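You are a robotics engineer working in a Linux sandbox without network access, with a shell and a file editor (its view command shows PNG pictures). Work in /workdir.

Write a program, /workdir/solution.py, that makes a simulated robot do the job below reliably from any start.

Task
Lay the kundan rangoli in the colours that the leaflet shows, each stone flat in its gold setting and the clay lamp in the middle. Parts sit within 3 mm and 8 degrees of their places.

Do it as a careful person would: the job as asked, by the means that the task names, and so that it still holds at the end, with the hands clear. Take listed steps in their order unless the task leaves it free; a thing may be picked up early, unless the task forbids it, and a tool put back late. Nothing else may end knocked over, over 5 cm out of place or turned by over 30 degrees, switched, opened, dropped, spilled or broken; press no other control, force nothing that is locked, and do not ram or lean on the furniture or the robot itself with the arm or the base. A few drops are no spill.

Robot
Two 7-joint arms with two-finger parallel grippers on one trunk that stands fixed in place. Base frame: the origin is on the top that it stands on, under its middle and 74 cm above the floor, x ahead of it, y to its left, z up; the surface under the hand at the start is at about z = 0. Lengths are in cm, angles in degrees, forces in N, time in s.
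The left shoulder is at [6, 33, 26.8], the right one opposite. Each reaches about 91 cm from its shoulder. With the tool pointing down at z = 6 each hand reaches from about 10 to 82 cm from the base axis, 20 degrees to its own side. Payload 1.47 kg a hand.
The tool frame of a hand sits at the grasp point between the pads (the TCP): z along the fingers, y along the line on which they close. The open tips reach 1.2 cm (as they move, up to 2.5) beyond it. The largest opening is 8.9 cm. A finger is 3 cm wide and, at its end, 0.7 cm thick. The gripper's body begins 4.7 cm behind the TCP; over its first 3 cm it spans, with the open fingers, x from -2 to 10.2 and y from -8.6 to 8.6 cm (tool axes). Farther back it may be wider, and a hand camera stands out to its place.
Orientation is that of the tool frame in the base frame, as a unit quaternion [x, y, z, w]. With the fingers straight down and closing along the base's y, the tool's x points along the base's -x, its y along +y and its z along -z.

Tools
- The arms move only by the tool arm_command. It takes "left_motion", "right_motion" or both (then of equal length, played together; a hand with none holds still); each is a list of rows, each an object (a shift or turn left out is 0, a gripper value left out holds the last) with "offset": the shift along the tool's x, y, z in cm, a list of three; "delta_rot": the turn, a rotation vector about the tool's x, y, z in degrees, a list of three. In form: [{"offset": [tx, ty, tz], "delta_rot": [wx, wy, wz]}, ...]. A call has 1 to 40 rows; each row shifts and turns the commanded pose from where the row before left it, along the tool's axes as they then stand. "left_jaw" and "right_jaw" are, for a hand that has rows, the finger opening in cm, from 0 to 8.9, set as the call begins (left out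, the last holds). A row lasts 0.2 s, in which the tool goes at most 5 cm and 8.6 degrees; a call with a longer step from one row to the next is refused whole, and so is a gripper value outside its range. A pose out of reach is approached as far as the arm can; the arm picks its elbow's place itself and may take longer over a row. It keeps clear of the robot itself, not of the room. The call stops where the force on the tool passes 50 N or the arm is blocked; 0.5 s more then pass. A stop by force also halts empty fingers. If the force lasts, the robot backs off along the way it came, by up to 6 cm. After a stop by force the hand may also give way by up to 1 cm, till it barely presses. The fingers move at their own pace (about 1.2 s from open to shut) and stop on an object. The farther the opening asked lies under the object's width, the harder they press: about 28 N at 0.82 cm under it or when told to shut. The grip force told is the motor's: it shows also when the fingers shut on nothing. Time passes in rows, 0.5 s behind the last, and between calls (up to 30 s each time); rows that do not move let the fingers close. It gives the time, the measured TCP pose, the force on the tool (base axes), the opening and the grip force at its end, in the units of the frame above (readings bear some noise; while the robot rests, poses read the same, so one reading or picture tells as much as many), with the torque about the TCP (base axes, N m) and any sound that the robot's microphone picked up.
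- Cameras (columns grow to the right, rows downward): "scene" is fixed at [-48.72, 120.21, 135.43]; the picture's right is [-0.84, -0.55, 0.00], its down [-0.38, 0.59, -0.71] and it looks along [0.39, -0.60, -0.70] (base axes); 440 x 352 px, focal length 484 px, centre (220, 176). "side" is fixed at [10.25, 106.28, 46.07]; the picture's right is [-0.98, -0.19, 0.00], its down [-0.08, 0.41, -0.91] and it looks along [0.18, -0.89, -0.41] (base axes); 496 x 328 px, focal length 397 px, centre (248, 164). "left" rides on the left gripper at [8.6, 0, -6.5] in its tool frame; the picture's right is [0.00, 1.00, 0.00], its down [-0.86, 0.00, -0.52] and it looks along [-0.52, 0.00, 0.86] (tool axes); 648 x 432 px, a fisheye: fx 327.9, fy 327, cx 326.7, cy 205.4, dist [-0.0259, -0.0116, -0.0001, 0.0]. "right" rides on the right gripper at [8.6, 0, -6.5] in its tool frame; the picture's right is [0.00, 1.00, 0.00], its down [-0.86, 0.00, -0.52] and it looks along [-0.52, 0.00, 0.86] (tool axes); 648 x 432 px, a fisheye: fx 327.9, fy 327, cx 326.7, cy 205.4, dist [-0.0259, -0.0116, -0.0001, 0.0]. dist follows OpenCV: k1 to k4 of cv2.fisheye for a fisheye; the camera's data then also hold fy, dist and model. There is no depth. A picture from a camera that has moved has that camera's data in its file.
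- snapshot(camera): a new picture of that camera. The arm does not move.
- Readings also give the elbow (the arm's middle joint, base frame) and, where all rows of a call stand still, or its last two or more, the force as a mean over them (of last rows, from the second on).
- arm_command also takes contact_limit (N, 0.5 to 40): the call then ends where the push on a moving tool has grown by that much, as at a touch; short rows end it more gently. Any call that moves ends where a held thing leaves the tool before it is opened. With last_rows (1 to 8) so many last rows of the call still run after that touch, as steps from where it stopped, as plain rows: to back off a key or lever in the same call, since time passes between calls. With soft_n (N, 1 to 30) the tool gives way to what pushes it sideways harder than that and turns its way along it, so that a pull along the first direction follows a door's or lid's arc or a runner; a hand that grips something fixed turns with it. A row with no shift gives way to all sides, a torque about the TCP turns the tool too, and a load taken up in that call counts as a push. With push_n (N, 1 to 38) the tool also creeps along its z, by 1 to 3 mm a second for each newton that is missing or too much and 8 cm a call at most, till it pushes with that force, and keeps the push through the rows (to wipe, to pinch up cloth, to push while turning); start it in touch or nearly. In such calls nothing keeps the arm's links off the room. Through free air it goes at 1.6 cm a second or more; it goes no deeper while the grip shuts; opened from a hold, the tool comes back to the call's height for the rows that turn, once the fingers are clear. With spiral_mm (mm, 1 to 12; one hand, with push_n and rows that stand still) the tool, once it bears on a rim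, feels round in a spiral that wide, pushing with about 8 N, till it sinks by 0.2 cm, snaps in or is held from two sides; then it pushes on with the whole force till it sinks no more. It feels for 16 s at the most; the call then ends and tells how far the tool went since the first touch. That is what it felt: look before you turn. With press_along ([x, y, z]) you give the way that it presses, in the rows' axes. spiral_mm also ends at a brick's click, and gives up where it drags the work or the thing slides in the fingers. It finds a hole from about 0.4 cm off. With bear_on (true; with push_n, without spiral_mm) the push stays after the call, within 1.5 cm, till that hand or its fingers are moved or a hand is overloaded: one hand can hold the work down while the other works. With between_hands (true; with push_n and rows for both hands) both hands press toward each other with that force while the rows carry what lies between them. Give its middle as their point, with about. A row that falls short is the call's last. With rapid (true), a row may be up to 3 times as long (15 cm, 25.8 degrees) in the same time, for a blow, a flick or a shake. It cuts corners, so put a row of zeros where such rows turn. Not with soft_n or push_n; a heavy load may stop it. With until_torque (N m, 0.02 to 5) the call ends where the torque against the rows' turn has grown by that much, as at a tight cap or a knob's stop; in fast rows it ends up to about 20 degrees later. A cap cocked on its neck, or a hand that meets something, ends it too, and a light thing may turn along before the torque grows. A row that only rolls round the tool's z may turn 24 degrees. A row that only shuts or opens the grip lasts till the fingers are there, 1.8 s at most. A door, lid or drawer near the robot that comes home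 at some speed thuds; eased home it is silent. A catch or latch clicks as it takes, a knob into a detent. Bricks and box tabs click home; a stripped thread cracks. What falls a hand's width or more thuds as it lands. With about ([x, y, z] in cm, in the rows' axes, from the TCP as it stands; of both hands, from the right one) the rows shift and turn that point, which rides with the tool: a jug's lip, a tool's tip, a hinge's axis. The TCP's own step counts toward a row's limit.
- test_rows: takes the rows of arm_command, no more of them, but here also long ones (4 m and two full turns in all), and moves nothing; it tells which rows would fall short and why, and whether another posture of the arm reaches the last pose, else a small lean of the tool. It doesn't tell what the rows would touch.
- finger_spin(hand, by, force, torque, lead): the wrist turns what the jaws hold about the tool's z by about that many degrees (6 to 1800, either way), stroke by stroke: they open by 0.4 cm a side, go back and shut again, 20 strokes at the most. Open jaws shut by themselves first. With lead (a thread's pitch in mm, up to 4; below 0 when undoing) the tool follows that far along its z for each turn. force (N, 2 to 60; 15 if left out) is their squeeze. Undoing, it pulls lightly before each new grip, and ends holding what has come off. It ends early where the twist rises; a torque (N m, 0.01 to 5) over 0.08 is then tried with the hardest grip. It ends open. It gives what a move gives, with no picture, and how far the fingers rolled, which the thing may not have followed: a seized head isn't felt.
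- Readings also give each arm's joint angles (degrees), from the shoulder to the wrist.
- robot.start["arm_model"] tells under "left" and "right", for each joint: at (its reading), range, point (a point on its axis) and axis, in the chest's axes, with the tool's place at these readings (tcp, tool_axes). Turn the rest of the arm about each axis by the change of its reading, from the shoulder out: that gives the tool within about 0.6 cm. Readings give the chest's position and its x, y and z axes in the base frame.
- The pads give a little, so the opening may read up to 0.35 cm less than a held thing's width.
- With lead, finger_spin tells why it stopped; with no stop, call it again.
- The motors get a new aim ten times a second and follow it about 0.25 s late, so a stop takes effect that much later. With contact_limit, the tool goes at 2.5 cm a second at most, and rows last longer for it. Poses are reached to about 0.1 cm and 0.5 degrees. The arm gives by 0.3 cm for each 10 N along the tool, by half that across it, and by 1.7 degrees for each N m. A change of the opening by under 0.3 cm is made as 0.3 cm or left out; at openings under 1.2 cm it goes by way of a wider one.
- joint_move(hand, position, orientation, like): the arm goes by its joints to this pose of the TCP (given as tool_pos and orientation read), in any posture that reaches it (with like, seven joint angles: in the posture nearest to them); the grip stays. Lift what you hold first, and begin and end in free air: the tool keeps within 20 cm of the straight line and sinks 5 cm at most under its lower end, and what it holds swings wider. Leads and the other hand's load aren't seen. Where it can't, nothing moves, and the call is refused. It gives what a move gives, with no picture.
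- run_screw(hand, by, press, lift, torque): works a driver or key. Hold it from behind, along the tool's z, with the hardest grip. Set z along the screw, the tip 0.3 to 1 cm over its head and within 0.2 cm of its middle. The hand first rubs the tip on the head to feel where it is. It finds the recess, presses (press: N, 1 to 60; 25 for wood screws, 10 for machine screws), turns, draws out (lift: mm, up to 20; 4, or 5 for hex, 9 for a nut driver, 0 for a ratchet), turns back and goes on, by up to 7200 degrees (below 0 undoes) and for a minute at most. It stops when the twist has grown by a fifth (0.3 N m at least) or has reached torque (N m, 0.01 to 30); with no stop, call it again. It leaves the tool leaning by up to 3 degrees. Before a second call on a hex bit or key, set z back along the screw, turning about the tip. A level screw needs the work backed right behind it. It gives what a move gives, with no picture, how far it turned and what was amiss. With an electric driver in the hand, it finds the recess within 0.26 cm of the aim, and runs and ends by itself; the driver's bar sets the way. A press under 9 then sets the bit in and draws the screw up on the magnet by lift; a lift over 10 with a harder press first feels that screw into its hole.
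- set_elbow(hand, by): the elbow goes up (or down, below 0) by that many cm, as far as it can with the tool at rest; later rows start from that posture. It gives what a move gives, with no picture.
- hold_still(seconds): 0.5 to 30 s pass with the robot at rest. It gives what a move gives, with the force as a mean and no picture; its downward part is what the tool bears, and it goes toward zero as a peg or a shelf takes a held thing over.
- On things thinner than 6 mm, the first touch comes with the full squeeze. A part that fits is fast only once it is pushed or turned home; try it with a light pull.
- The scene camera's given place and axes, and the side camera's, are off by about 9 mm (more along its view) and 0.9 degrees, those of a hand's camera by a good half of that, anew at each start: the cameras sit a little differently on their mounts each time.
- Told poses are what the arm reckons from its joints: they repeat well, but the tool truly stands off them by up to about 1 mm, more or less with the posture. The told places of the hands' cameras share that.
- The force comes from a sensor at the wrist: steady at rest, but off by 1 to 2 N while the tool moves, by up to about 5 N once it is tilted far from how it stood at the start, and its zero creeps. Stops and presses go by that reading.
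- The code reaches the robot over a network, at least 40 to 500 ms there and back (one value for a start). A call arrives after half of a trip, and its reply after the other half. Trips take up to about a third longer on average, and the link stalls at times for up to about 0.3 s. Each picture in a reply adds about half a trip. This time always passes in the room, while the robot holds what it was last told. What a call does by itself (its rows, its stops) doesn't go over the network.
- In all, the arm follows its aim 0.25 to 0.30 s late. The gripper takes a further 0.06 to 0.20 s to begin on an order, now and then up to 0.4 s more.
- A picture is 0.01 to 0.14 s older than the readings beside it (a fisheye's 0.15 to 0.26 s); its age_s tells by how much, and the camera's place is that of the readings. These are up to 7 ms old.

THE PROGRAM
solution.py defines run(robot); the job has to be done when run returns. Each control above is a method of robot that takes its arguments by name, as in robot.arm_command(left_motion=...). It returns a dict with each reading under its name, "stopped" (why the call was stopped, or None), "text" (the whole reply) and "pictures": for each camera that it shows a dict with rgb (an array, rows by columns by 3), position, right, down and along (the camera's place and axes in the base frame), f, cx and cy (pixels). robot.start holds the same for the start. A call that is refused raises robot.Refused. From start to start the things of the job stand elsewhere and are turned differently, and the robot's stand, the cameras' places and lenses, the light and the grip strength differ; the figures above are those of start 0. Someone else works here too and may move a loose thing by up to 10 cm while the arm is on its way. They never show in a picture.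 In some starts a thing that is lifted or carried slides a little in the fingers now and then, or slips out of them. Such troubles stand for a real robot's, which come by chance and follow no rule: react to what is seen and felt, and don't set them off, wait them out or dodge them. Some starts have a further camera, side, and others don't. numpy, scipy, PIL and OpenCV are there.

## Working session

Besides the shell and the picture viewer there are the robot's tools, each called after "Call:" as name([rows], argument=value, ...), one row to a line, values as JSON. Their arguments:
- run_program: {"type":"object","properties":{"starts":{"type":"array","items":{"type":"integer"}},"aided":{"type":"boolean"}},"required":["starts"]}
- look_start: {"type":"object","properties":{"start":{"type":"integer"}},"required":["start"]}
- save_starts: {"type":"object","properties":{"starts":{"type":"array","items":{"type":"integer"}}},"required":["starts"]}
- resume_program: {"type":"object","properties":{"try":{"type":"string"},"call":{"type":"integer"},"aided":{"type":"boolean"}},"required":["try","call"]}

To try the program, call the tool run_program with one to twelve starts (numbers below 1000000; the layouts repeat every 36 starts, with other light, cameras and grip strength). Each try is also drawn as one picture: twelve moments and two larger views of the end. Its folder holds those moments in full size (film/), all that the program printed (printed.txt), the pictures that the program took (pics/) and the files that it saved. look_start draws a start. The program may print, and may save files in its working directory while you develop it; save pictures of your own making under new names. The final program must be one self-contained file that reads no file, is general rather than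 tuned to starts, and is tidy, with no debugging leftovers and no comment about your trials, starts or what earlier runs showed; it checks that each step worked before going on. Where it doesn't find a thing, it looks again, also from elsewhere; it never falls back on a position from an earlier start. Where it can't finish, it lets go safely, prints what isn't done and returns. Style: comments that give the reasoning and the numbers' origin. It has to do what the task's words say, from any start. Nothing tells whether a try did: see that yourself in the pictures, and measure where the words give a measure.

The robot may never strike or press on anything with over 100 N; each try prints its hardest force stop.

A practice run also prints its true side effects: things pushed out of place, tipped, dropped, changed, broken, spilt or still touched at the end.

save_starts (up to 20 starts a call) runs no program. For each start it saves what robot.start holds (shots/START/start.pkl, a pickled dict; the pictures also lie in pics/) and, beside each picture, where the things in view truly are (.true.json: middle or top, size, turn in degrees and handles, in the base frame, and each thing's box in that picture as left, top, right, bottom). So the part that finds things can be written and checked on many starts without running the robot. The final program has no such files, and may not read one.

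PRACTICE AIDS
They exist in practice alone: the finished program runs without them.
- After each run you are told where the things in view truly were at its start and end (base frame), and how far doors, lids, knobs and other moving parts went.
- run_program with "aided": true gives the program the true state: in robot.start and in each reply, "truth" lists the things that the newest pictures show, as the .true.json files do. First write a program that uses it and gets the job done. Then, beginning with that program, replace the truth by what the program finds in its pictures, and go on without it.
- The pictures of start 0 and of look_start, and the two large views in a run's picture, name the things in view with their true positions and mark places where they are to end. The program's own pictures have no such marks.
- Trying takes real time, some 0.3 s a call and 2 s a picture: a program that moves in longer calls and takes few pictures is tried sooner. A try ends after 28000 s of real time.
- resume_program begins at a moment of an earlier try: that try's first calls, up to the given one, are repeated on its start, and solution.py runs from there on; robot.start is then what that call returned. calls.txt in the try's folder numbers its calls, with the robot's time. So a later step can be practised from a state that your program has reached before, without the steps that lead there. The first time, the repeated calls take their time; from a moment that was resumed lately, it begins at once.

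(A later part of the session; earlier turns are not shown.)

```bash
cd /workdir && cat src/p6_arms.py src/p7_grasp.py
```

```text
# ---------------------------------------------------------------------------------------------
# Moving and looking. One arm works while the other is parked. Between places an arm goes by its
# joints, high over the parts; near them it goes in straight lines and stops at a touch.
# ---------------------------------------------------------------------------------------------
class Setback(Exception):
    """A step did not work; what it was about is looked at afresh."""


CAMERA_AT = np.array([8.6, 0, -6.5])
CAMERA_TILT = 31.2
PARKED = np.array([0.0, -20, 0, 85, 0, 50])  # joints 1 to 6: upright, the hand 50 cm over the table
SQUEEZE = 0.7  # of the arm's margins may be given up where nothing else reaches
STILL = {"offset": [0.0, 0.0, 0.0]}


def rows_between(start, goal, stride):
    """Rows of arm_command for a straight line, with strides of at most that many cm."""
    spin = Rotation.from_matrix(start[:3, :3].T @ goal[:3, :3]).as_rotvec(degrees=True)
    way = start[:3, :3].T @ (goal[:3, 3] - start[:3, 3])
    n = int(min(32, max(np.linalg.norm(way) / stride, np.linalg.norm(spin) / 8) + 1))
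    return [{"offset": Rotation.from_rotvec(-k * spin / n, degrees=True).apply(way / n).tolist(),
             "delta_rot": (spin / n).tolist()} for k in range(n)]


class Arms:
    def __init__(self, robot):
        self.robot, self.now = robot, robot.start
        # Until the plate is found, a room straight ahead keeps the hands off the table's far half.
        self.room = Room(frame(p=[30, 0, PLATE_TOP]))
        self.lens = {hand: Lens() for hand in HANDS}
        self.mounts = {hand: [] for hand in HANDS}
        self.load = {hand: None for hand in HANDS}  # balls round what a hand holds
        self.parked = set()
        self.rng = np.random.default_rng(0)

    def tool(self, hand):
        return frame(Rotation.from_quat(self.now[hand + "_orientation"]).as_matrix(), self.now[hand + "_tool_pos"])

    def joints(self, hand):
        return np.array(self.now[hand + "_joint angles"])

    def opening(self, hand):
        return self.now[hand + "_grip_width"]

    def space(self, hand, opening=None, load=None):
        """For plans, the other arm is taken as parked: it will be before this one moves."""
        other = other_than(hand)
        other_q = self.joints(other) if other in self.parked else np.append(PARKED, 0)
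        return Space(self.room, hand, other_q, opening or self.opening(hand), self.load[hand] if load is None else load)

    def command(self, hand, rows, jaw=None, **options):
        """Returns whether the call was stopped."""
        if jaw is not None:
            options[hand + "_jaw"] = float(np.clip(jaw, 0, WIDEST))
        try:
            self.now = self.robot.arm_command(**{hand + "_motion": rows}, **options)
        except self.robot.Refused as refusal:
            raise Setback(f"a move was refused: {refusal}") from None
        self.parked.discard(hand)
        return self.now["stopped"] is not None

    def line(self, hand, goal, start=None, stride=2.5, jaw=None, **options):
        start = self.tool(hand) if start is None else start
        return self.command(hand, rows_between(start, goal, stride), jaw, **options)

    def rise(self, hand, jaw=None):
        """Back up till the hand is over everything; with jaw, the fingers go there first."""
        far, near, tool = self.space(hand, jaw).way_down(self.tool(hand))
        rows = [STILL] * 6 * (jaw is not None)
        if far[2, 3] - tool[2, 3] > 0.5:
            rows += rows_between(tool, near, 0.6) + rows_between(near, far, 2.0)
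        if rows:
            self.command(hand, rows, jaw)

    def travel(self, hand, goal):
        """To a posture by the joints, with the other arm out of the way."""
        self.park(other_than(hand))
        self.by_joints(hand, goal)

    def by_joints(self, hand, goal):
        self.rise(hand)
        space = Space(self.room, hand, self.joints(other_than(hand)), self.opening(hand), self.load[hand])
        path = space.route(self.joints(hand), goal, self.rng)
        if path is None:
            raise Setback("no free way for the arm")
        self.parked.discard(hand)
        for q in path:
            self.swing(hand, q)

    def swing(self, hand, q, splits=4):
        """One straight move in joint space. The robot refuses those that swing the tool far out or
        down, or goes to another posture instead; their parts keep to the same checked way."""
        start = self.joints(hand)
        way = tool_pose(hand, np.linspace(start, q, 12))
        places = way[:, :3, 3]
        bow = gaps(places, 0, np.linspace(places[0], places[-1], 30), 0).max()
        sag = places[[0, -1], 2].min() - places[:, 2].min()
        if splits == 0 or (bow < 15 and sag < 3.5):
            try:
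                self.now = self.robot.joint_move(
                    hand=hand, position=places[-1].tolist(), like=q.tolist(),
                    orientation=Rotation.from_matrix(way[-1, :3, :3]).as_quat().tolist())
                if np.linalg.norm(self.tool(hand)[:3, 3] - places[-1]) > 1.0:
                    raise Setback(f"the arm did not arrive: {self.now['stopped']}")
                return
            except self.robot.Refused as refusal:
                if splits == 0:
                    raise Setback(f"a move was refused: {refusal}") from None
        # Not with the wrist straight: there a pose does not tell joints 5 and 7 apart.
        between = max((start + share * (q - start) for share in (0.5, 0.33, 0.67)), key=lambda q: min(abs(q[5]), 12))
        for part in (between, q):
            self.swing(hand, part, splits - 1)

    def park(self, hand):
        if hand not in self.parked:
            self.by_joints(hand, np.append(PARKED, np.clip(self.joints(hand)[6], -160, 160)))
            self.parked.add(hand)

    def posture_for(self, hand, chains, costs, space, start=None):
        """The best of some chains (n, k, 4, 4) of tool poses: the first is reached by the joints,
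        the others follow in straight lines. Returns (cost, index, first posture), or None."""
        start = self.joints(hand) if start is None else start
        usable = np.flatnonzero((space.headroom(chains[:, 0]) > 0.3) & (space.of_hand(chains).min(-1) > 0))
        q, index = postures(hand, chains[usable, 0], 8)
        index = usable[index]
        total = costs[index] + awkwardness(q) + 0.12 * effort(start, q)
        order, best = np.argsort(total)[:4000], None
        for batch in (order[i:i + 80] for i in range(0, len(order), 80)):
            if best and best[0] < total[batch[0]]:
                break
            end = q[batch]
            free = np.minimum(space.of_arm(end), joint_slack(end) - 5)
            for k in range(1, chains.shape[1]):
                if free.max() > -SQUEEZE:
                    end, miss = follow(hand, end, chains[index[batch], k])
                    free = np.minimum.reduce([free, space.of_arm(end), joint_slack(end) - 5, 5 - 30 * miss])
            score = np.where(free > -SQUEEZE, total[batch] + 5 * np.maximum(2.5 - free, 0) + 100 * np.maximum(-free, 0), np.inf)
            if score.min() < (best[0] if best else np.inf):
                best = score.min(), index[batch[score.argmin()]], q[batch[score.argmin()]]
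        return best

    def look(self, hand):
        """A view from where the hand is. Its tool is the tool's pose, worked out from the camera's:
        that is told without noise."""
        time.sleep(0.15)  # the picture is up to 0.26 s old, and the arm has only just come to rest
        view = View(self.robot.snapshot(camera=hand)["pictures"][hand], self.lens[hand])
        mounts = self.mounts[hand]
        if len(mounts) < 8:
            mounts.append(inverse(self.tool(hand)) @ view.told)
        mount = np.mean(mounts, 0)
        view.tool = view.told @ inverse(frame(Rotation.from_matrix(mount[:3, :3]).as_matrix(), mount[:3, 3]))
        return view

    def vantage(self, hand, target, eyes, aside=38):
        """The best posture that has the camera at one of the eyes and the target well in view:
        at most aside degrees off the picture's middle, and clear of the fingers in its lower part."""
        eyes = eyes[self.room.in_sight(eyes, target)]
        turns = pointing_down(np.zeros(3), *np.meshgrid(np.arange(0, 360, 20), [-30, -15, 0, 12, 25])).reshape(-1, 4, 4)
        tools = frame(turns[:, :3, :3], eyes[:, None] - turns[:, :3, :3] @ CAMERA_AT).reshape(-1, 4, 4)
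        x, y, z = (carry(inverse(tools), target[None])[:, 0] - CAMERA_AT).T
        down = np.degrees(np.arctan2(-x, z)) - CAMERA_TILT
        side = np.degrees(np.arctan2(np.abs(y), np.hypot(x, z)))
        good = (side < aside) & (down > -min(aside, 21)) & (down < 4)
        costs = (side + 180 - tilt_of(tools)) / 8
        return self.posture_for(hand, tools[good, None], costs[good], self.space(hand))

    def look_at(self, hand, target, eyes, aside=38):
        """A view of the target from one of the eyes, or None if the arm reaches none of them."""
        best = self.vantage(hand, target, eyes, aside)
        if best is None:
            return None
        self.travel(hand, best[2])
        return self.look(hand)


def eyes_round(target, out, up, directions=range(0, 360, 30)):
    """Places for the camera, out from and up over the target."""
    return target + turn("z", list(directions)) @ [out, 0, up]


# ---------------------------------------------------------------------------------------------
# Grasps. The fingers close on a pair of parallel walls, which squares the part up. Only to turn
# a drop over do they take it by its ends.
# ---------------------------------------------------------------------------------------------
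class Part:
    def __init__(self, tint, place, seen_from):
        self.tint, self.shape = tint, SHAPE_OF[tint]
        self.place, self.seen_from = place, seen_from  # its middle, and from how far that was taken
        self.pose = None     # once it is measured closely
        self.face = None     # the one it lies level on; 0 is its underside
        self.setting = None  # once it is laid
        self.sightings = 1
        self.setbacks = 0

    def __str__(self):
        return f"{self.tint} {self.shape.name}"

    def lies_at(self, pose, face):
        self.pose, self.face, self.place, self.seen_from = pose, face, centre_of(self.shape, pose), 0.0

    def distance(self, P):
        """At most the distance to points; an unmeasured part counts as a cylinder round its place."""
        if self.pose is None:
            return to_cylinder(P, self.place[:2], self.shape.radius + 0.3, self.place[2] + 1.7)
        planes = self.shape.planes @ inverse(self.pose)
        return (P @ planes[:, :3].T + planes[:, 3]).max(-1)


class Setting:
    def __init__(self, shape, radius, direction, tint):
        self.shape, self.tint, self.direction = shape, tint, direction
        # The poses on the plate in which a part sits in it.
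        self.seats = frame(turn("z", direction)) @ frame(shape.turns[::2 if shape is LAMP else 1], [radius, 0, 0])


def hand_room(tools, openings, room, others):
    """How far the hand is from the ground and from other parts, at each of the tool poses."""
    ground, parts = np.full(len(tools), 9.0), np.full(len(tools), 9.0)
    for opening in openings:
        shape = np.vstack([np.pad(finger_points(opening), ((0, 0), (0, 1))), body_balls(opening)])
        P, r = carry(tools, shape[:, :3]), shape[:, 3]
        ground = np.minimum(ground, (room.to_ground(P) - 1.15 * r).min(-1))
        for part in others:
            near = np.linalg.norm(P - part.place, axis=-1) - r < part.shape.radius + 2.5
            distances = np.full(near.shape, 9.0)
            distances[near] = part.distance(P[near])
            parts = np.minimum(parts, (distances - r).min(-1))
    return ground, parts


def squared_up(grip, held):
    """A part's pose in the tool's frame once the fingers have closed on it."""
    across, middle = held[:3, :3] @ grip.across, carry(held, grip.patch).mean(0)
    spin = Rotation.align_vectors([[0, np.sign(across[1]), 0]], [across])[0].as_matrix()
    return frame(spin, middle * [1, 0, 1] - spin @ middle) @ held


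SPARE = 0.55  # between each pad and the part on the way down
Grasp = namedtuple("Grasp", "tool opening grip cost")


def grasps_of(part, room, others, straight):
    """Ways to take a part without touching anything else. With straight, only those from which it
    can go into a setting: nearly upright, and with the finger tips higher than the rims."""
    pitches = (0, -8, 8, -16, 16) if straight else np.arange(-56, 25, 8)
    depths = (0.7, 0.25, 0.05, -0.2) if straight else (0.9, 0.55, 0.25, 0, -0.2, -0.4, -0.6, -0.9)
    choices = (1, -1), pitches, (0, -0.9, 0.9), depths
    side, pitch, offset, depth = np.array(list(product(*choices))).T
    least = 0.05 if room.level_at(part.place) == PLATE_TOP else 0.15  # the rims cover little of the plate
    found = []
    for grip in part.shape.grips:
        normal, middle = part.pose[:3, :3] @ grip.across, carry(part.pose, grip.patch).mean(0)
        slope = np.degrees(np.arcsin(np.clip(normal[2], -1, 1)))
        # The fingers may close up to 24 degrees off the normal of parallel walls: the part gives way.
        for give in (0, -12, 12, -24, 24) if grip.square and not straight else (0,):
            roll = slope + give
            if abs(roll) > 37 or (straight and not grip.square):
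                continue
            across = np.append(unit(normal[:2]) * np.cos(np.radians(roll)), np.sin(np.radians(roll)))
            down = unit(across * across[2] - UP)
            opening = 2 * np.abs((carry(part.pose, part.shape.corners) - middle) @ across).max() + 2 * SPARE
            R = np.stack([np.cross(across, down), across, down], 1) @ turn("z", 90 - 90 * side) @ turn("y", pitch)
            tools = frame(R, middle + R[..., 0] * offset[:, None] + R[..., 2] * (depth - tip_reach(grip.width))[:, None])
            held = inverse(tools) @ part.pose
            P = carry(held, grip.patch)
            covered = np.mean((np.abs(P[..., 0]) < FINGER_WIDTH / 2) & (P[..., 2] < tip_reach(grip.width)), -1)
            tips = carry(inverse(held), finger_points(grip.width))[..., 2].min(-1)
            ground, parts = hand_room(tools, (opening, grip.width), room, others)
            good = (covered > 0.35) & (tips > RIM_HEIGHT + 0.15) if straight else covered > 0.2
            costs = (np.abs(pitch) * (0.8 if straight else 0.15) + 0.2 * abs(roll) + 0.9 * abs(give) + 5 * np.abs(offset)
                     + 40 * (1 - covered) + 300 * np.maximum(0.4 - covered, 0) + 20 * (not grip.square)
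                     + 25 * np.maximum(0.8 - parts, 0) + 25 * np.maximum(0.5 - ground, 0))
            costs = np.where(good & (ground > least) & (parts > 0.15), costs, np.inf)
            # The best depth of each is enough.
            best = np.arange(0, len(costs), len(depths)) + costs.reshape(-1, len(depths)).argmin(1)
            found += [Grasp(tools[k], round(opening, 1), grip, costs[k]) for k in best if costs[k] < np.inf]
    return found


def in_hand(part, grasp):
    return squared_up(grasp.grip, inverse(grasp.tool) @ part.pose)


PITCHES, ROLLS = np.mgrid[-56:25:4, -24:25:12].reshape(2, -1)
LEANS = pointing_down(np.zeros(3)) @ frame(turn("x", ROLLS) @ turn("y", PITCHES))


def righting(shape, grip, held):
    """How to lean the tool to put a held part down so that it ends more upright, and a cost.

    Let go within 55 degrees of upright, a stone falls onto its underside; on a wall or on its
    crown it stays within 20 degrees. A stone on its crown cannot be turned upright at once, so it
    is laid on a wall first."""
    downs = -(LEANS @ held)[:, 2, :3]
    faces = np.swapaxes(shape.turns @ shape.faces.T, 1, 2)
    off = np.degrees(np.arccos(np.clip((faces @ downs.T).max(0), -1, 1)))
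    costs = np.minimum.reduce([off[0] + np.maximum(off[0] - 20, 0) + 8 * np.maximum(off[0] - 38, 0),
                               250 + 3 * off[1], 80 + 3 * off[2:].min(0) + 8 * np.maximum(off[2:].min(0) - 16, 0)])
    # The part has to touch down before the hand does.
    body = body_balls(grip.width + 2)
    lowest = np.minimum(carry(LEANS, finger_points(grip.width))[..., 2].min(-1),
                        (carry(LEANS, body[:, :3])[..., 2] - body[:, 3]).min(-1) - 0.7)
    lead = lowest - carry(LEANS @ held, shape.corners)[..., 2].min(-1)
    costs += 0.25 * np.abs(PITCHES) + 0.6 * np.abs(ROLLS) + 150 * np.maximum(0.3 - lead, 0)
    return LEANS[costs.argmin(), :3, :3], costs.min()


def load_of(shape, held):
    corners = shape.corners[::len(shape.corners) // 60 + 1]
    return np.pad(carry(held, corners), ((0, 0), (0, 1)), constant_values=0.1)


def slide_in_hand(view, tint, held, spread):
    """How a view shows a held part to differ from its pose in the tool's frame (cm and degrees,
    along and about the tool's axes), and the fit's score. spread: how freely each may change."""
    shape = SHAPE_OF[tint]

    def change(T):
        now = inverse(view.tool) @ T
        spin = Rotation.from_matrix(now[:3, :3] @ held[:3, :3].T).as_rotvec(degrees=True)
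        return np.append(centre_of(shape, now) - centre_of(shape, held), spin)
    pose, score = fit_outline([view], tint, view.tool @ held, lambda T: change(T) / spread, (4, 2.5), PLATE_FLOOR)
    return change(pose), score
```

```bash
cd /workdir && sed -n 1,300p src/p8_job.py
```

```text
# ---------------------------------------------------------------------------------------------
# The job.
# ---------------------------------------------------------------------------------------------
HOVER = RIM_HEIGHT + 0.6  # a part's height over its setting while it is lined up
# A setting leaves less than 1 mm of play. If a part meets the rim, it is tried beside that place:
# first toward and away from the camera, which is the direction that one view tells worst.
FEELING = [(0, 0), (0.09, 0), (-0.09, 0), (0.05, 0.08), (0.05, -0.08), (-0.05, 0.08), (-0.05, -0.08),
           (0.18, 0), (-0.18, 0)]


class Job:
    def __init__(self, robot):
        self.arms = Arms(robot)
        self.parts, self.settings = [], []
        self.mirages = []    # what was sighted but turned out to be no part
        self.doubts = []     # places to look at before the work goes on
        self.plate_lost = False
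        self.hand = "left"   # the one that worked last
        self.held = None     # the part in that hand
        self.grip = None     # how it is held
        self.gripped = None  # its pose in the tool's frame

    @property
    def room(self):
        return self.arms.room

    # ----- Getting to know the place -----

    def prepare(self):
        arms, views = self.arms, []
        # Back and up, with the camera turned down: away from the leaflet, wherever that stands.
        arms.line("left", pointing_down([28, arms.tool("left")[1, 3], 34], 0, 15))
        for hand in HANDS:
            self.hand = hand
            views += self.calibrate_hand(hand)
            measure_room(views, self.room)
            if hand == "left":
                self.read_colours()
            views += self.survey(hand)
        measure_room(views, self.room)

    def calibrate_hand(self, hand):
        arms = self.arms
        for side in (0, 0, 15, -15, 30, -30):
            middle = self.room.plate[:3, 3] + [0, side, 0]
            first = arms.look(hand) if not arms.parked else arms.look_at(hand, middle, eyes_round(middle, 8, 29, (150, 180, 210)), 15)
            plate = find_plate(first) if first else None
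            if plate is None:
                arms.park(other_than(hand))
                continue
            if hand == "left":
                arms.room = Room(plate)
            middle = np.append(plate[:2, 3], PLATE_TOP)
            arms.lens[hand].grey = mat_colour(first, plate)
            views = [View(first.picture, first.lens)]
            for out, up, directions in ((16, 17, (170, 190)), (8, 16, (90, 110)), (3, 15, range(0, 360, 30)),
                                        (8, 16, (250, 270)), (8, 21, (330, 0, 30))):
                views.append(arms.look_at(hand, middle, eyes_round(middle, out, up, directions), 15))
            views = [view for view in views if view]
            plate = calibrate(views, plate) if len(views) > 3 else None
            if plate is not None:
                self.room.plate = plate
                return views
        raise Setback(f"the {hand} camera does not find the plate")

    def read_colours(self):
        for out, up in ((19, 17), (14, 20), (24, 20)):
            target = on_leaflet(self.room.leaflet_foot, np.zeros(2)) - [0.5, 0, 0]
            view = self.arms.look_at(self.hand, target, eyes_round(target, out, up, (150, 165, 180)), 20)
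            reading = view and read_leaflet(view, self.room.leaflet_foot)
            if reading:
                self.room.leaflet_foot, tints = reading
                self.settings = [Setting(shape, radius, direction, tints.get((shape, direction), "clay"))
                                 for shape, radius, directions in STEPS for direction in directions]
                return
        raise Setback("the leaflet cannot be read")

    def survey(self, hand):
        """Views of one arm's half of the table: by the plate and by the arm's own column."""
        (x, y), side = self.room.plate[:2, 3], 1 if hand == "left" else -1
        spots = [(x + 6, y + side * 20), (x + 6, y + side * 46), (12, side * 52), (12, side * 14)]
        views = [self.look_down(spot, 34, [hand]) for spot in spots]
        return [view for view in views if view]

    def look_down(self, spot, height, hands=None):
        target = np.array([spot[0], max(spot[1], self.room.right_wall + 8), 0])
        for hand in hands or self.hands_for(target):
            view = self.arms.look_at(hand, target, np.vstack([eyes_round(target, out, height) for out in (5, 10)]), 15)
            if view:
                self.hand = hand
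                self.note(view)
                return view
        return None

    def hands_for(self, place):
        """Both hands, first the one on whose side a place is; in the middle, the one at work."""
        return sorted(HANDS, key=lambda hand: place[1] * (-1 if hand == "left" else 1) - 12 * (hand == self.hand))

    def plate_in(self, view):
        plate = plate_in_view(view, self.room.plate)
        if plate is None:
            self.plate_lost = True
            raise Setback("the plate's dots are not where they were")
        return plate

    def find_plate_again(self):
        """The laid stones hide the petals, so the plate is taken to have turned the least that
        fits both rings of dots."""
        old, self.plate_lost = self.room.plate, False
        view = self.arms.look_at(self.hand, old[:3, 3], eyes_round(old[:3, 3], 8, 29), 15)
        plate = view and find_plate(view)
        if plate is not None and plate_in_view(view, old) is None:
            plate = plate_in_view(view, min(plate @ frame(turn("z", np.arange(0, 360, 15))),
                                            key=lambda plate: angle_of(inverse(old) @ plate)))
            if plate is not None:
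                self.room.plate = plate
                for part in self.laid():
                    part.lies_at(plate @ inverse(old) @ part.pose, 0)

    # ----- Keeping track of the parts -----

    def note(self, view):
        """Brings the list of parts up to date with what a view shows."""
        seen = []
        for tint, place, distance in sightings(view, self.room):
            if self.hidden(view, place) or any(
                    mirage.tint == tint and np.linalg.norm(mirage.place - place) < 2 for mirage in self.mirages):
                continue
            known = [part for part in self.parts if np.linalg.norm(part.place - place)
                     < (2.8 if part.tint == tint or (part.shape is LAMP and tint in ("orange", "yellow", "red")) else 0)]
            if not known:
                self.parts.append(Part(tint, place, distance))
                seen.append(self.parts[-1])
                continue
            part = min(known, key=lambda part: np.linalg.norm(part.place - place))
            seen.append(part)
            if part.tint == tint and not part.setting:
                part.sightings += 1
                if distance < part.seen_from or (distance < 28 and np.linalg.norm(part.place - place) > 1.6):
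                    part.place, part.seen_from, part.pose = place, distance, None
        self.parts = [part for part in self.parts if part.setting or part in seen or not self.gone(part, view)]

    def hidden(self, view, place):
        """Whether the line of sight to a place passes by the held part."""
        return self.held and unit(place - view.eye) @ unit(
            centre_of(self.held.shape, view.tool @ self.gripped) - view.eye) > np.cos(np.radians(18))

    def gone(self, part, view):
        """Whether a view from close by shows nothing of the part's tint where it was."""
        pixels = view.project(part.place + np.pad(np.vstack([regular(9, 0.4), regular(12, 0.9)]), ((0, 0), (0, 1))))
        if np.linalg.norm(part.place - view.eye) > 32 or not view.holds(pixels, 20).all() or pixels[:, 1].max() > 230:
            return False  # from that row down, the fingers may hide it
        return (not patches(view.sample(pixels[None]), part.tint).any() and not self.hidden(view, part.place)
                and self.room.in_sight(view.eye, part.place))

    def laid(self):
        return [part for part in self.parts if part.setting]

    def loose(self, tint):
        return [part for part in self.parts if part.tint == tint and not part.setting]

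    def others(self, part):
        return [other for other in self.parts if other is not part]

    def props(self, part):
        """The measured parts that this one is near enough to lean on."""
        return [other for other in self.others(part) if other.pose is not None
                and other.distance(part.place) < part.shape.radius]

    def free_settings(self, tint):
        taken = [part.setting for part in self.parts]
        return [setting for setting in self.settings if setting.tint == tint and setting not in taken]

    def search(self, tint, around):
        """Looks the table over from nearer, outward from a point, till a part of the tint shows."""
        self.mirages = [mirage for mirage in self.mirages if mirage.tint != tint]
        x, y = self.room.plate[:2, 3]
        spots = np.array([(a, b) for a in np.arange(x + 24, -8, -18) for b in np.arange(y - 58, y + 60, 19)])
        for spot in sorted(spots, key=lambda spot: np.linalg.norm(spot - around[:2])):
            if not self.loose(tint):
                self.look_down(spot, 27)

    def close_views(self, part):
        """Views of a part from close by and from sides that differ by 42 degrees or more."""
        views = []
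        for hand in self.hands_for(part.place):
            while len(views) < 5:
                eyes = np.vstack([eyes_round(part.place, 10.5, 15.5), eyes_round(part.place, 12, 21)])
                for view in views:
                    eyes = eyes[unit(eyes - part.place) @ unit(view.eye - part.place) < np.cos(np.radians(42))]
                view = self.arms.look_at(hand, part.place, eyes[:12] if len(eyes) > 17 else eyes)
                view = view or self.arms.look_at(hand, part.place, eyes)
                if view is None:
                    break
                self.hand = hand
                views.append(view)
                self.note(view)
                yield view

    def examine(self, part):
        """Measures a part's pose, and its neighbours', from two or more close views."""
        views = []
        for view in self.close_views(part):
            views = [*views[-2:], view]
            if part not in self.parts:
                raise Setback(f"the {part} is no longer where it was")
            # Where other parts hide some of it, a third view has to make up for a lower score.
            if len(views) > 1 and self.measure(part, views, 0.42 if len(views) > 2 and self.props(part) else 0.55):
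                for other in self.others(part):
                    if other.pose is None and np.linalg.norm(other.place - part.place) < 8:
                        self.measure(other, views, 0.55)
                return views
        self.parts = self.others(part)
        self.mirages.append(part)
        raise Setback(f"what was taken for a {part} does not fit one")

    def measure(self, part, views, least):
        pose, face, score = lying_pose(views, part.tint, part.place, self.room, self.props(part))
        if score < least:
            return False
        part.lies_at(pose, face)
        # Two entries at one place are one part.
        twins = [other for other in self.others(part)
                 if other.tint == part.tint and np.linalg.norm(other.place - part.place) < 1.5]
        self.parts = [other for other in self.parts if other not in twins]
        part.setting = next((twin.setting for twin in twins if twin.setting), None)
        return True

    def refit(self, part, views):
        """Refines a lying part's pose with one more view; it must still be where it was."""
        lying = part.face, self.room, self.props(part)
        pose, _ = fit_lying(views, part.tint, part.pose, *lying, (5, 3, 2.5))
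        check, score = fit_lying(views[-1:], part.tint, pose, *lying, (4, 2.5))
        if score < (0.3 if self.props(part) else 0.42) or np.linalg.norm(centre_of(part.shape, check) - part.place) > 0.4:
            part.pose = None
            raise Setback(f"the {part} is not where it was measured")
        part.lies_at(pose, part.face)

    # ----- Taking a part -----

    def plan_grasp(self, part, to_setting):
        """(hand, grasp, posture over it, whether the part can go straight into a setting), or None."""
        level = part.face == 0 and self.room.level_at(part.place) < PLATE_TOP and not self.props(part)
        for straight in (True, False) if level and to_setting else (False,):
            grasps = grasps_of(part, self.room, self.others(part), straight)
            if straight:
                grasps = [grasp for grasp in grasps if len(self.placings(part, grasp.grip, in_hand(part, grasp))[0])]
            else:
                grasps = [grasp._replace(cost=grasp.cost + righting(part.shape, grasp.grip, in_hand(part, grasp))[1])
                          for grasp in grasps]
            best = (np.inf,)
            for rank, hand in enumerate(self.hands_for(part.place)):
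                for opening in dict.fromkeys(grasp.opening for grasp in sorted(grasps, key=lambda grasp: grasp.cost)):
                    group = [grasp._replace(cost=grasp.cost + 25 * rank) for grasp in grasps
                             if grasp.opening == opening and grasp.cost + 50 * rank < best[0]]
                    best = min(best, self.reach_grasp(hand, part, group, straight) or best, key=lambda plan: plan[0])
            if len(best) > 1 and (best[0] < 170 or not straight):
                return best[1:]
        return None

    def reach_grasp(self, hand, part, grasps, straight):
        """The best of some grasps with one opening for this hand, as (cost, *plan), or None."""
        while grasps:
            space = self.arms.space(hand, grasps[0].opening)
            chains = space.way_down(np.array([grasp.tool for grasp in grasps]))
            # After a setback, chance makes the next grasp a different one.
            costs = np.array([grasp.cost for grasp in grasps]) + self.arms.rng.random(len(grasps)) * 15 * part.setbacks
            best = self.arms.posture_for(hand, chains, costs, space)
            if best is None:
                return None
            grasp = grasps.pop(best[1])
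            if not straight or self.plan_placing(hand, part, grasp.grip, in_hand(part, grasp), best[2]):
                return best[0], hand, grasp, best[2], straight
        return None

    def take(self, part, views, hand, grasp, posture):
        arms = self.arms
        on_part = inverse(part.pose) @ grasp.tool
        views = views if hand == self.hand else []
        self.hand = hand
        arms.travel(hand, posture)
        views.append(arms.look(hand))
        self.note(views[-1])
        if part not in self.parts or part.pose is None:
            raise Setback(f"the {part} is no longer where it was")
        self.refit(part, views)
        goal = part.pose @ on_part
        if hand_room(goal[None], [grasp.opening], self.room, self.others(part))[1] < 0:
            raise Setback("something has come to lie in the fingers' way")
        if arms.space(hand, grasp.opening).of_arm(follow(hand, arms.joints(hand), goal)[0]) < -1.0:
            raise Setback("the arm's posture leaves no room to go down")
        _, near, _ = arms.space(hand, grasp.opening).way_down(goal)
        stopped = arms.command(hand, rows_between(views[-1].tool, near, 0.45) + [STILL] + rows_between(near, goal, 0.4),
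                               grasp.opening, contact_limit=6)
        views.append(arms.look(hand))
        if stopped or np.linalg.norm(views[-1].tool[:3, 3] - goal[:3, 3]) > 0.3:
            part.pose = None
            raise Setback(f"the fingers did not get down to the {part}")
```

```bash
cd /workdir && sed -n 300,600p src/p8_job.py
```

```text
            raise Setback(f"the fingers did not get down to the {part}")
        self.refit(part, views)
        self.parts = self.others(part)
        self.hold(part, grasp.grip, squared_up(grasp.grip, inverse(views[-1].tool) @ part.pose))
        # 0.9 cm under the part's width gives the full squeeze, and shows if it is lost.
        arms.rise(hand, grasp.grip.width - 0.9)
        self.check_hold()

    def hold(self, part, grip=None, gripped=None):
        self.held, self.grip, self.gripped = part, grip, gripped
        self.arms.load[self.hand] = part and load_of(part.shape, gripped)

    def check_hold(self):
        """The pads give by up to 0.35 cm; empty, they close by 0.9 cm."""
        part = self.held
        if self.arms.opening(self.hand) < self.grip.width - 0.65:
            self.hold(None)
            self.doubts += [part.place, self.arms.tool(self.hand)[:3, 3]]
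            raise Setback(f"the {part} is not in the fingers")

    def look_at_held(self):
        """A view, and how far it shows the held part from where it was gripped.

        One view cannot tell a slide along the fingers from one across them, so a part that has
        slid by more than the view's own error is put down and taken anew."""
        view = self.arms.look(self.hand)
        self.check_hold()
        slide, score = slide_in_hand(view, self.held.tint, self.gripped, [0.1, 0.1, 0.01, 0.2, 2, 0.3])
        if score < 0.45 or np.abs(slide[:3]).max() > 0.15 or abs(slide[4]) > 2.5:
            raise Setback(f"the {self.held} has moved in the fingers")
        return view, slide

    # ----- Putting a part down -----

    def placings(self, part, grip, held):
        """Tool poses that put the held part into a free setting with room for the fingers: the
        poses, their costs, and for each the setting and the part's pose on the plate."""
        others = self.others(part)
        options = [(setting, seat) for setting in self.free_settings(part.tint) for seat in setting.seats
                   if all(other.setting or other.distance(carry(self.room.plate @ seat, part.shape.corners)).min() > 0
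                          for other in others)]
        tools = self.room.plate @ np.reshape([seat for _, seat in options], (-1, 4, 4)) @ inverse(held)
        ground, parts = hand_room(tools, [grip.width + 0.7], self.room, others)
        good = np.flatnonzero((ground > 0) & (parts > 0.3))
        return tools[good], 20 * np.maximum(1.2 - parts[good], 0), [options[k] for k in good]

    def plan_placing(self, hand, part, grip, held, start=None):
        tools, costs, options = self.placings(part, grip, held)
        space = self.arms.space(hand, grip.width, load_of(part.shape, held))
        best = self.arms.posture_for(hand, space.way_down(tools), costs, space, start)
        return best and (best[2], *options[best[1]])

    def lay(self):
        """Carries the held part to a free setting, lines it up there and lowers it in."""
        arms, hand, part = self.arms, self.hand, self.held
        plan = self.plan_placing(hand, part, self.grip, self.gripped)
        if not plan:
            raise Setback("no setting can be reached with this grasp")
        posture, setting, seat = plan
        arms.travel(hand, posture)
        view, slide = self.look_at_held()
        # Measured up here: lower down, the rims show behind the part's outline.
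        held = shifted(self.gripped, slide[:3] * [0.5, 1, 0])
        for _ in range(4):
            goal = self.plate_in(view) @ seat @ inverse(held)
            hover = shifted(goal, HOVER * UP)
            if np.linalg.norm(view.tool[:3, 3] - hover[:3, 3]) < 0.3:
                break
            if arms.line(hand, hover, view.tool, stride=0.45, contact_limit=4):
                self.check_hold()
                self.doubts.append(goal[:3, 3])
                raise Setback("something is in the way over the setting")
            view, _ = self.look_at_held()
        else:
            raise Setback(f"the {part} does not come to stand over its setting")
        self.lower(view, goal)
        self.let_go(self.room.plate @ seat, 0, 1.0)
        part.setting = setting
        view = arms.look(hand)
        self.note(view)
        if not self.looks_seated(part, view):
            self.check_seat(part)

    def lower(self, view, goal):
        """Lowers the held part till it touches; the height tells the plate from the setting's rim."""
        sideways = unit(goal[:3, :2].T * [1, 1, 0])
        for shift in FEELING:
            aim = shifted(goal, shift @ sideways)
            over = shifted(aim, (RIM_HEIGHT + 0.2) * UP)
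            lifted = shifted(view.tool, max(over[2, 3] - view.tool[2, 3], 0) * UP)
            # At 3 mm a second, the push grows by only 2 N more until the arm has stopped.
            self.arms.command(self.hand, rows_between(view.tool, lifted, 0.3) + rows_between(lifted, over, 0.2) + [STILL]
                              + rows_between(over, shifted(aim, -0.2 * UP), 0.06), contact_limit=2)
            view, _ = self.look_at_held()
            if view.tool[2, 3] - goal[2, 3] < 0.4 * RIM_HEIGHT:
                return
        raise Setback(f"the {self.held} stands on the rim")

    def let_go(self, pose, face, wider):
        """Opens the fingers that much wider, rises, and lists the part as lying at the pose."""
        part = self.held
        self.hold(None)
        part.lies_at(pose, face)
        self.parts.append(part)
        self.arms.rise(self.hand, self.arms.opening(self.hand) + wider)

    def put_aside(self):
        """Puts the held part down on a free spot of the mat, as upright as the wrist allows."""
        arms, hand, part, held = self.arms, self.hand, self.held, self.gripped
        x0, x1, y0, y1 = self.room.mat
        lean, _ = righting(part.shape, self.grip, held)
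        for _ in range(4):
            self.check_hold()
            spots = np.array([(x, y, MAT_TOP) for x in np.arange(x0 + 5, x1 - 4.9, 2.0) for y in np.arange(y0 + 5, y1 - 4.9, 2.0)])
            free = np.min([np.linalg.norm(spots - self.room.plate[:3, 3], axis=1) - PLATE_RADIUS,
                           *[other.distance(spots + UP) for other in self.parts]], 0)
            costs = 12 * np.maximum(7 - free, 0) + 0.3 * np.linalg.norm(spots - arms.tool(hand)[:3, 3], axis=1) + 0.2 * np.abs(spots[:, 1])
            order = np.argsort(costs)[:min(40, (free > part.shape.radius + 0.7).sum())]
            turns = frame(turn("z", np.arange(0, 360, 30)) @ lean)
            corners = carry(turns @ held, part.shape.corners)
            foot = np.concatenate([corners[..., :2].mean(1), corners[..., 2:].min(1)], 1)
            tools = frame(turns[:, :3, :3], spots[order, None] - foot).reshape(-1, 4, 4)
            ground, parts = hand_room(tools, [self.grip.width + 2.0], self.room, self.parts)
            good = (ground > min(0.1, ground.max() - 0.05)) & (parts > 0.8)
            space = arms.space(hand)
            best = arms.posture_for(hand, space.way_down(tools[good]), np.repeat(costs[order], len(turns))[good], space)
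            if best is None:
                lean = pointing_down(np.zeros(3))[:3, :3]
                continue
            goal = tools[good][best[1]]
            arms.travel(hand, best[2])
            self.check_hold()
            self.note(arms.look(hand))
            body = carry(goal @ held, part.shape.corners)
            if all(other.distance(body).min() > 0.4 for other in self.parts):
                self.set_down(goal)
                return
        raise Setback("no free spot on the mat")

    def set_down(self, goal):
        """The part may have slid by a centimetre, so the last two are felt."""
        arms, hand, part = self.arms, self.hand, self.held
        near = shifted(goal, 2 * UP)
        arms.command(hand, rows_between(arms.tool(hand), near, 0.7) + rows_between(near, shifted(goal, -0.5 * UP), 0.12),
                     contact_limit=3)
        self.check_hold()
        self.let_go(arms.tool(hand) @ self.gripped, None, 2.0)
        part.pose, part.seen_from = None, 40.0

    # ----- Checking what is laid -----

    def looks_seated(self, part, view):
        """Whether a view shows a laid part's outline within 2.5 mm of its setting."""
        seat = self.plate_in(view) @ inverse(self.room.plate) @ part.pose

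        def level(T):
            return (inverse(seat) @ T)[2, [0, 1, 3]] / [0.005, 0.005, 0.01]
        pose, score = fit_outline([view], part.tint, seat, level, (4, 2.5), PLATE_FLOOR)
        return score > 0.45 and np.linalg.norm(pose[:3, 3] - seat[:3, 3]) < 0.25 and (
            part.shape is LAMP or angle_of(inverse(seat) @ pose) < 6)

    def check_seat(self, part):
        """Unless one of three close views shows a laid part in its setting, it counts as loose."""
        if not any(self.looks_seated(part, view) for view in islice(self.close_views(part), 3)):
            part.setting, part.pose = None, None
            raise Setback(f"the {part} is not flat in its setting")

    def inspect(self):
        """Looks at all that is laid from two sides, and closer at what neither view confirms."""
        middle, doubtful = self.room.plate[:3, 3], self.laid()
        hand = self.hands_for(middle)[0]
        for directions in ((105, 120, 135), (225, 240, 255)):
            view = self.arms.look_at(hand, middle, eyes_round(middle, 8, 24, directions), 12)
            if view:
                self.hand = hand
                self.note(view)
                doubtful = [part for part in doubtful if not self.looks_seated(part, view)]
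        for part in doubtful:
            self.attempt(self.check_seat, part)

    # ----- The steps -----

    def handle(self, part, to_setting):
        views = self.examine(part)
        if part.setting:
            return
        plan = self.plan_grasp(part, to_setting)
        if plan is None:
            neighbours = [other for other in self.others(part) if not other.setting
                          and other.distance(part.place) < part.shape.radius + 4 and other.setbacks <= part.setbacks]
            part.setbacks += 1
            if not neighbours:
                raise Setback(f"no free grasp on the {part}")
            self.handle(min(neighbours, key=lambda other: other.distance(part.place)), False)
            return
        hand, grasp, posture, straight = plan
        self.take(part, views, hand, grasp, posture)
        if straight:
            self.lay()
        else:
            self.put_aside()

    def attempt(self, step, *arguments):
        """Does a step and tells whether it worked. If not, what is still held goes onto the mat,
        and where a part may have fallen is looked at."""
        try:
            step(*arguments)
            return True
        except Setback as setback:
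            print("Setback:", setback)
        for _ in range(4):
            try:
                if self.held:
                    self.put_aside()
                self.arms.rise(self.hand)
                if self.plate_lost:
                    self.find_plate_again()
                while self.doubts:
                    self.look_down(self.doubts.pop(), 25)
                return False
            except Setback as setback:
                print("Setback:", setback)
        if self.held:
            raise Setback(f"the {self.held} cannot be put down")
        return False

    def next_part(self, wanted):
        here = self.arms.tool(self.hand)[:3, 3]
        # What has come to lie on the plate is in the way, and is taken first.
        strays = [part for part in self.parts if not part.setting and part.setbacks < 3
                  and self.room.level_at(part.place) == PLATE_TOP]
        return min(strays or [part for tint in wanted for part in self.loose(tint) if part.setbacks < 8], default=None,
                   key=lambda part: 60 * part.setbacks + 30 * (part.sightings < 2) + np.linalg.norm(part.place - here)
                   + 40 * (self.hands_for(part.place)[0] != self.hand))

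    def do_step(self, shape):
        tints = [tint for tint in SHAPE_OF if SHAPE_OF[tint] is shape]
        searches = []
        for _ in range(15 + 5 * sum(setting.shape is shape for setting in self.settings)):
            wanted = [tint for tint in tints if self.free_settings(tint)]
            part = self.next_part(wanted) if wanted else None
            missing = [tint for tint in wanted if not self.loose(tint) and searches.count(tint) < 4]
            if part:
                if not self.attempt(self.handle, part, part.tint in wanted):
                    part.setbacks += 1
            elif missing:
                if self.attempt(self.search, missing[0], self.arms.tool(self.hand)[:3, 3]):
                    searches += [missing[0]] * (1 if self.loose(missing[0]) else 4)
            else:
                return

    def unfilled(self):
        return [setting for tint in SHAPE_OF for setting in self.free_settings(tint)]

    def work(self):
        self.prepare()
        for _ in range(3):
            for shape, _, _ in STEPS:
                self.do_step(shape)
            if self.attempt(self.inspect) and not self.unfilled():
                return

    def finish(self):
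        """Whatever is still held is set down where it is, and both arms are parked."""
        arms = self.arms
        if self.held:
            tool = arms.tool(self.hand)
            self.set_down(shifted(tool, -carry(tool @ self.gripped, self.held.shape.corners)[:, 2].min() * UP))
        for hand in (self.hand, other_than(self.hand)):
            arms.park(hand)


def run(robot):
    job = Job(robot)
    for stage in (job.work, job.finish):
        try:
            stage()
        except Setback as setback:
            print("Not done:", setback)
    for setting in job.unfilled():
        print(f"Not done: the {setting.tint} {setting.shape.name} at {setting.direction} degrees")
```

Call:
run_program(starts=[29], aided=true)

```text
start 29: the program ran to its end; ended at 1794 s after 900 calls; force stops 0; side effects: rangoli octagon5 is still touched; picture: runs/011_start29/film.png
truly, at the start (base frame, cm): drop stone middle [26.9, -26.5, 1.9], turned -142.0 degrees; drop stone middle [15.0, 38.6, 1.0], turned 3.0 degrees; drop stone middle [40.6, -49.9, 1.0], turned 92.0 degrees; drop stone middle [42.5, 46.4, 1.0], turned 89.0 degrees; drop stone middle [39.7, 34.1, 1.9], turned 91.0 degrees; drop stone middle [14.6, 9.7, 1.0], turned 155.0 degrees; diamond stone middle [25.2, -38.6, 1.9], turned -178.0 degrees; diamond stone middle [42.4, -38.3, 1.9], turned -62.0 degrees; diamond stone middle [49.4, -36.3, 1.9], turned 6.0 degrees; diamond stone middle [49.9, 36.1, 1.9], turned 95.0 degrees; diamond stone middle [47.3, 21.6, 1.9], turned -24.0 degrees; diamond stone middle [31.7, -33.5, 1.9], turned -55.0 degrees; octagon stone middle [45.1, -30.3, 1.9], turned 81.0 degrees; octagon stone middle [15.2, -44.3, 1.0], turned -148.0 degrees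; octagon stone middle [25.1, 24.6, 1.9], turned 5.0 degrees; octagon stone middle [10.6, 21.6, 1.0], turned -92.0 degrees
truly, at the end (base frame, cm): drop stone middle [34.5, -9.9, 2.8], turned -89.0 degrees; drop stone middle [15.0, 38.6, 1.0], turned 3.0 degrees; drop stone middle [40.5, 0.5, 2.8], turned 30.0 degrees; drop stone middle [38.2, 18.7, 1.9], turned -60.0 degrees; drop stone middle [28.5, 0.5, 2.8], turned 150.0 degrees; drop stone middle [28.5, -6.5, 2.8], turned -150.0 degrees; diamond stone middle [39.9, -12.3, 2.8], turned 120.0 degrees; diamond stone middle [29.1, 6.3, 2.8], turned 120.0 degrees; diamond stone middle [23.8, -3.0, 2.8], turned 180.0 degrees; diamond stone middle [29.2, -12.3, 2.8], turned 60.0 degrees; diamond stone middle [39.9, 6.3, 2.8], turned -120.0 degrees; diamond stone middle [45.2, -3.0, 2.8], turned 0.0 degrees; octagon stone middle [34.5, -15.3, 2.8], turned -180.0 degrees; octagon stone middle [42.1, -23.1, 1.9], turned 157.0 degrees; octagon stone middle [45.2, 3.1, 2.8], turned 75.0 degrees; octagon stone middle [10.6, 21.6, 1.0], turned -92.0 degrees
Traceback (most recent call last):
  File "solution.py", line 1747, in let_go
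    self.arms.rise(self.hand, self.arms.opening(self.hand) + wider)
    ~~~~~~~~~~~~~~^^^^^^^^^^^^^^^^^^^^^^^^^^^^^^^^^^^^^^^^^^^^^^^^^
  File "solution.py", line 1093, in rise
    self.command(hand, rows, jaw)
    ~~~~~~~~~~~~^^^^^^^^^^^^^^^^^
  File "solution.py", line 1076, in command
    self.now = self.robot.arm_command(**{hand + "_motion": rows}, **options)
               ~~~~~~~~~~~~~~~~~~~~~~^^^^^^^^^^^^^^^^^^^^^^^^^^^^^^^^^^^^^^^
  File "solution.py", line 1941, in g
    if _S['n'] > _LIMIT: raise _Abort()
                         ^^^^^^^^^^^^^^
<run_path>._Abort
laid 14 setbacks 32 calls 901 real 1798
```

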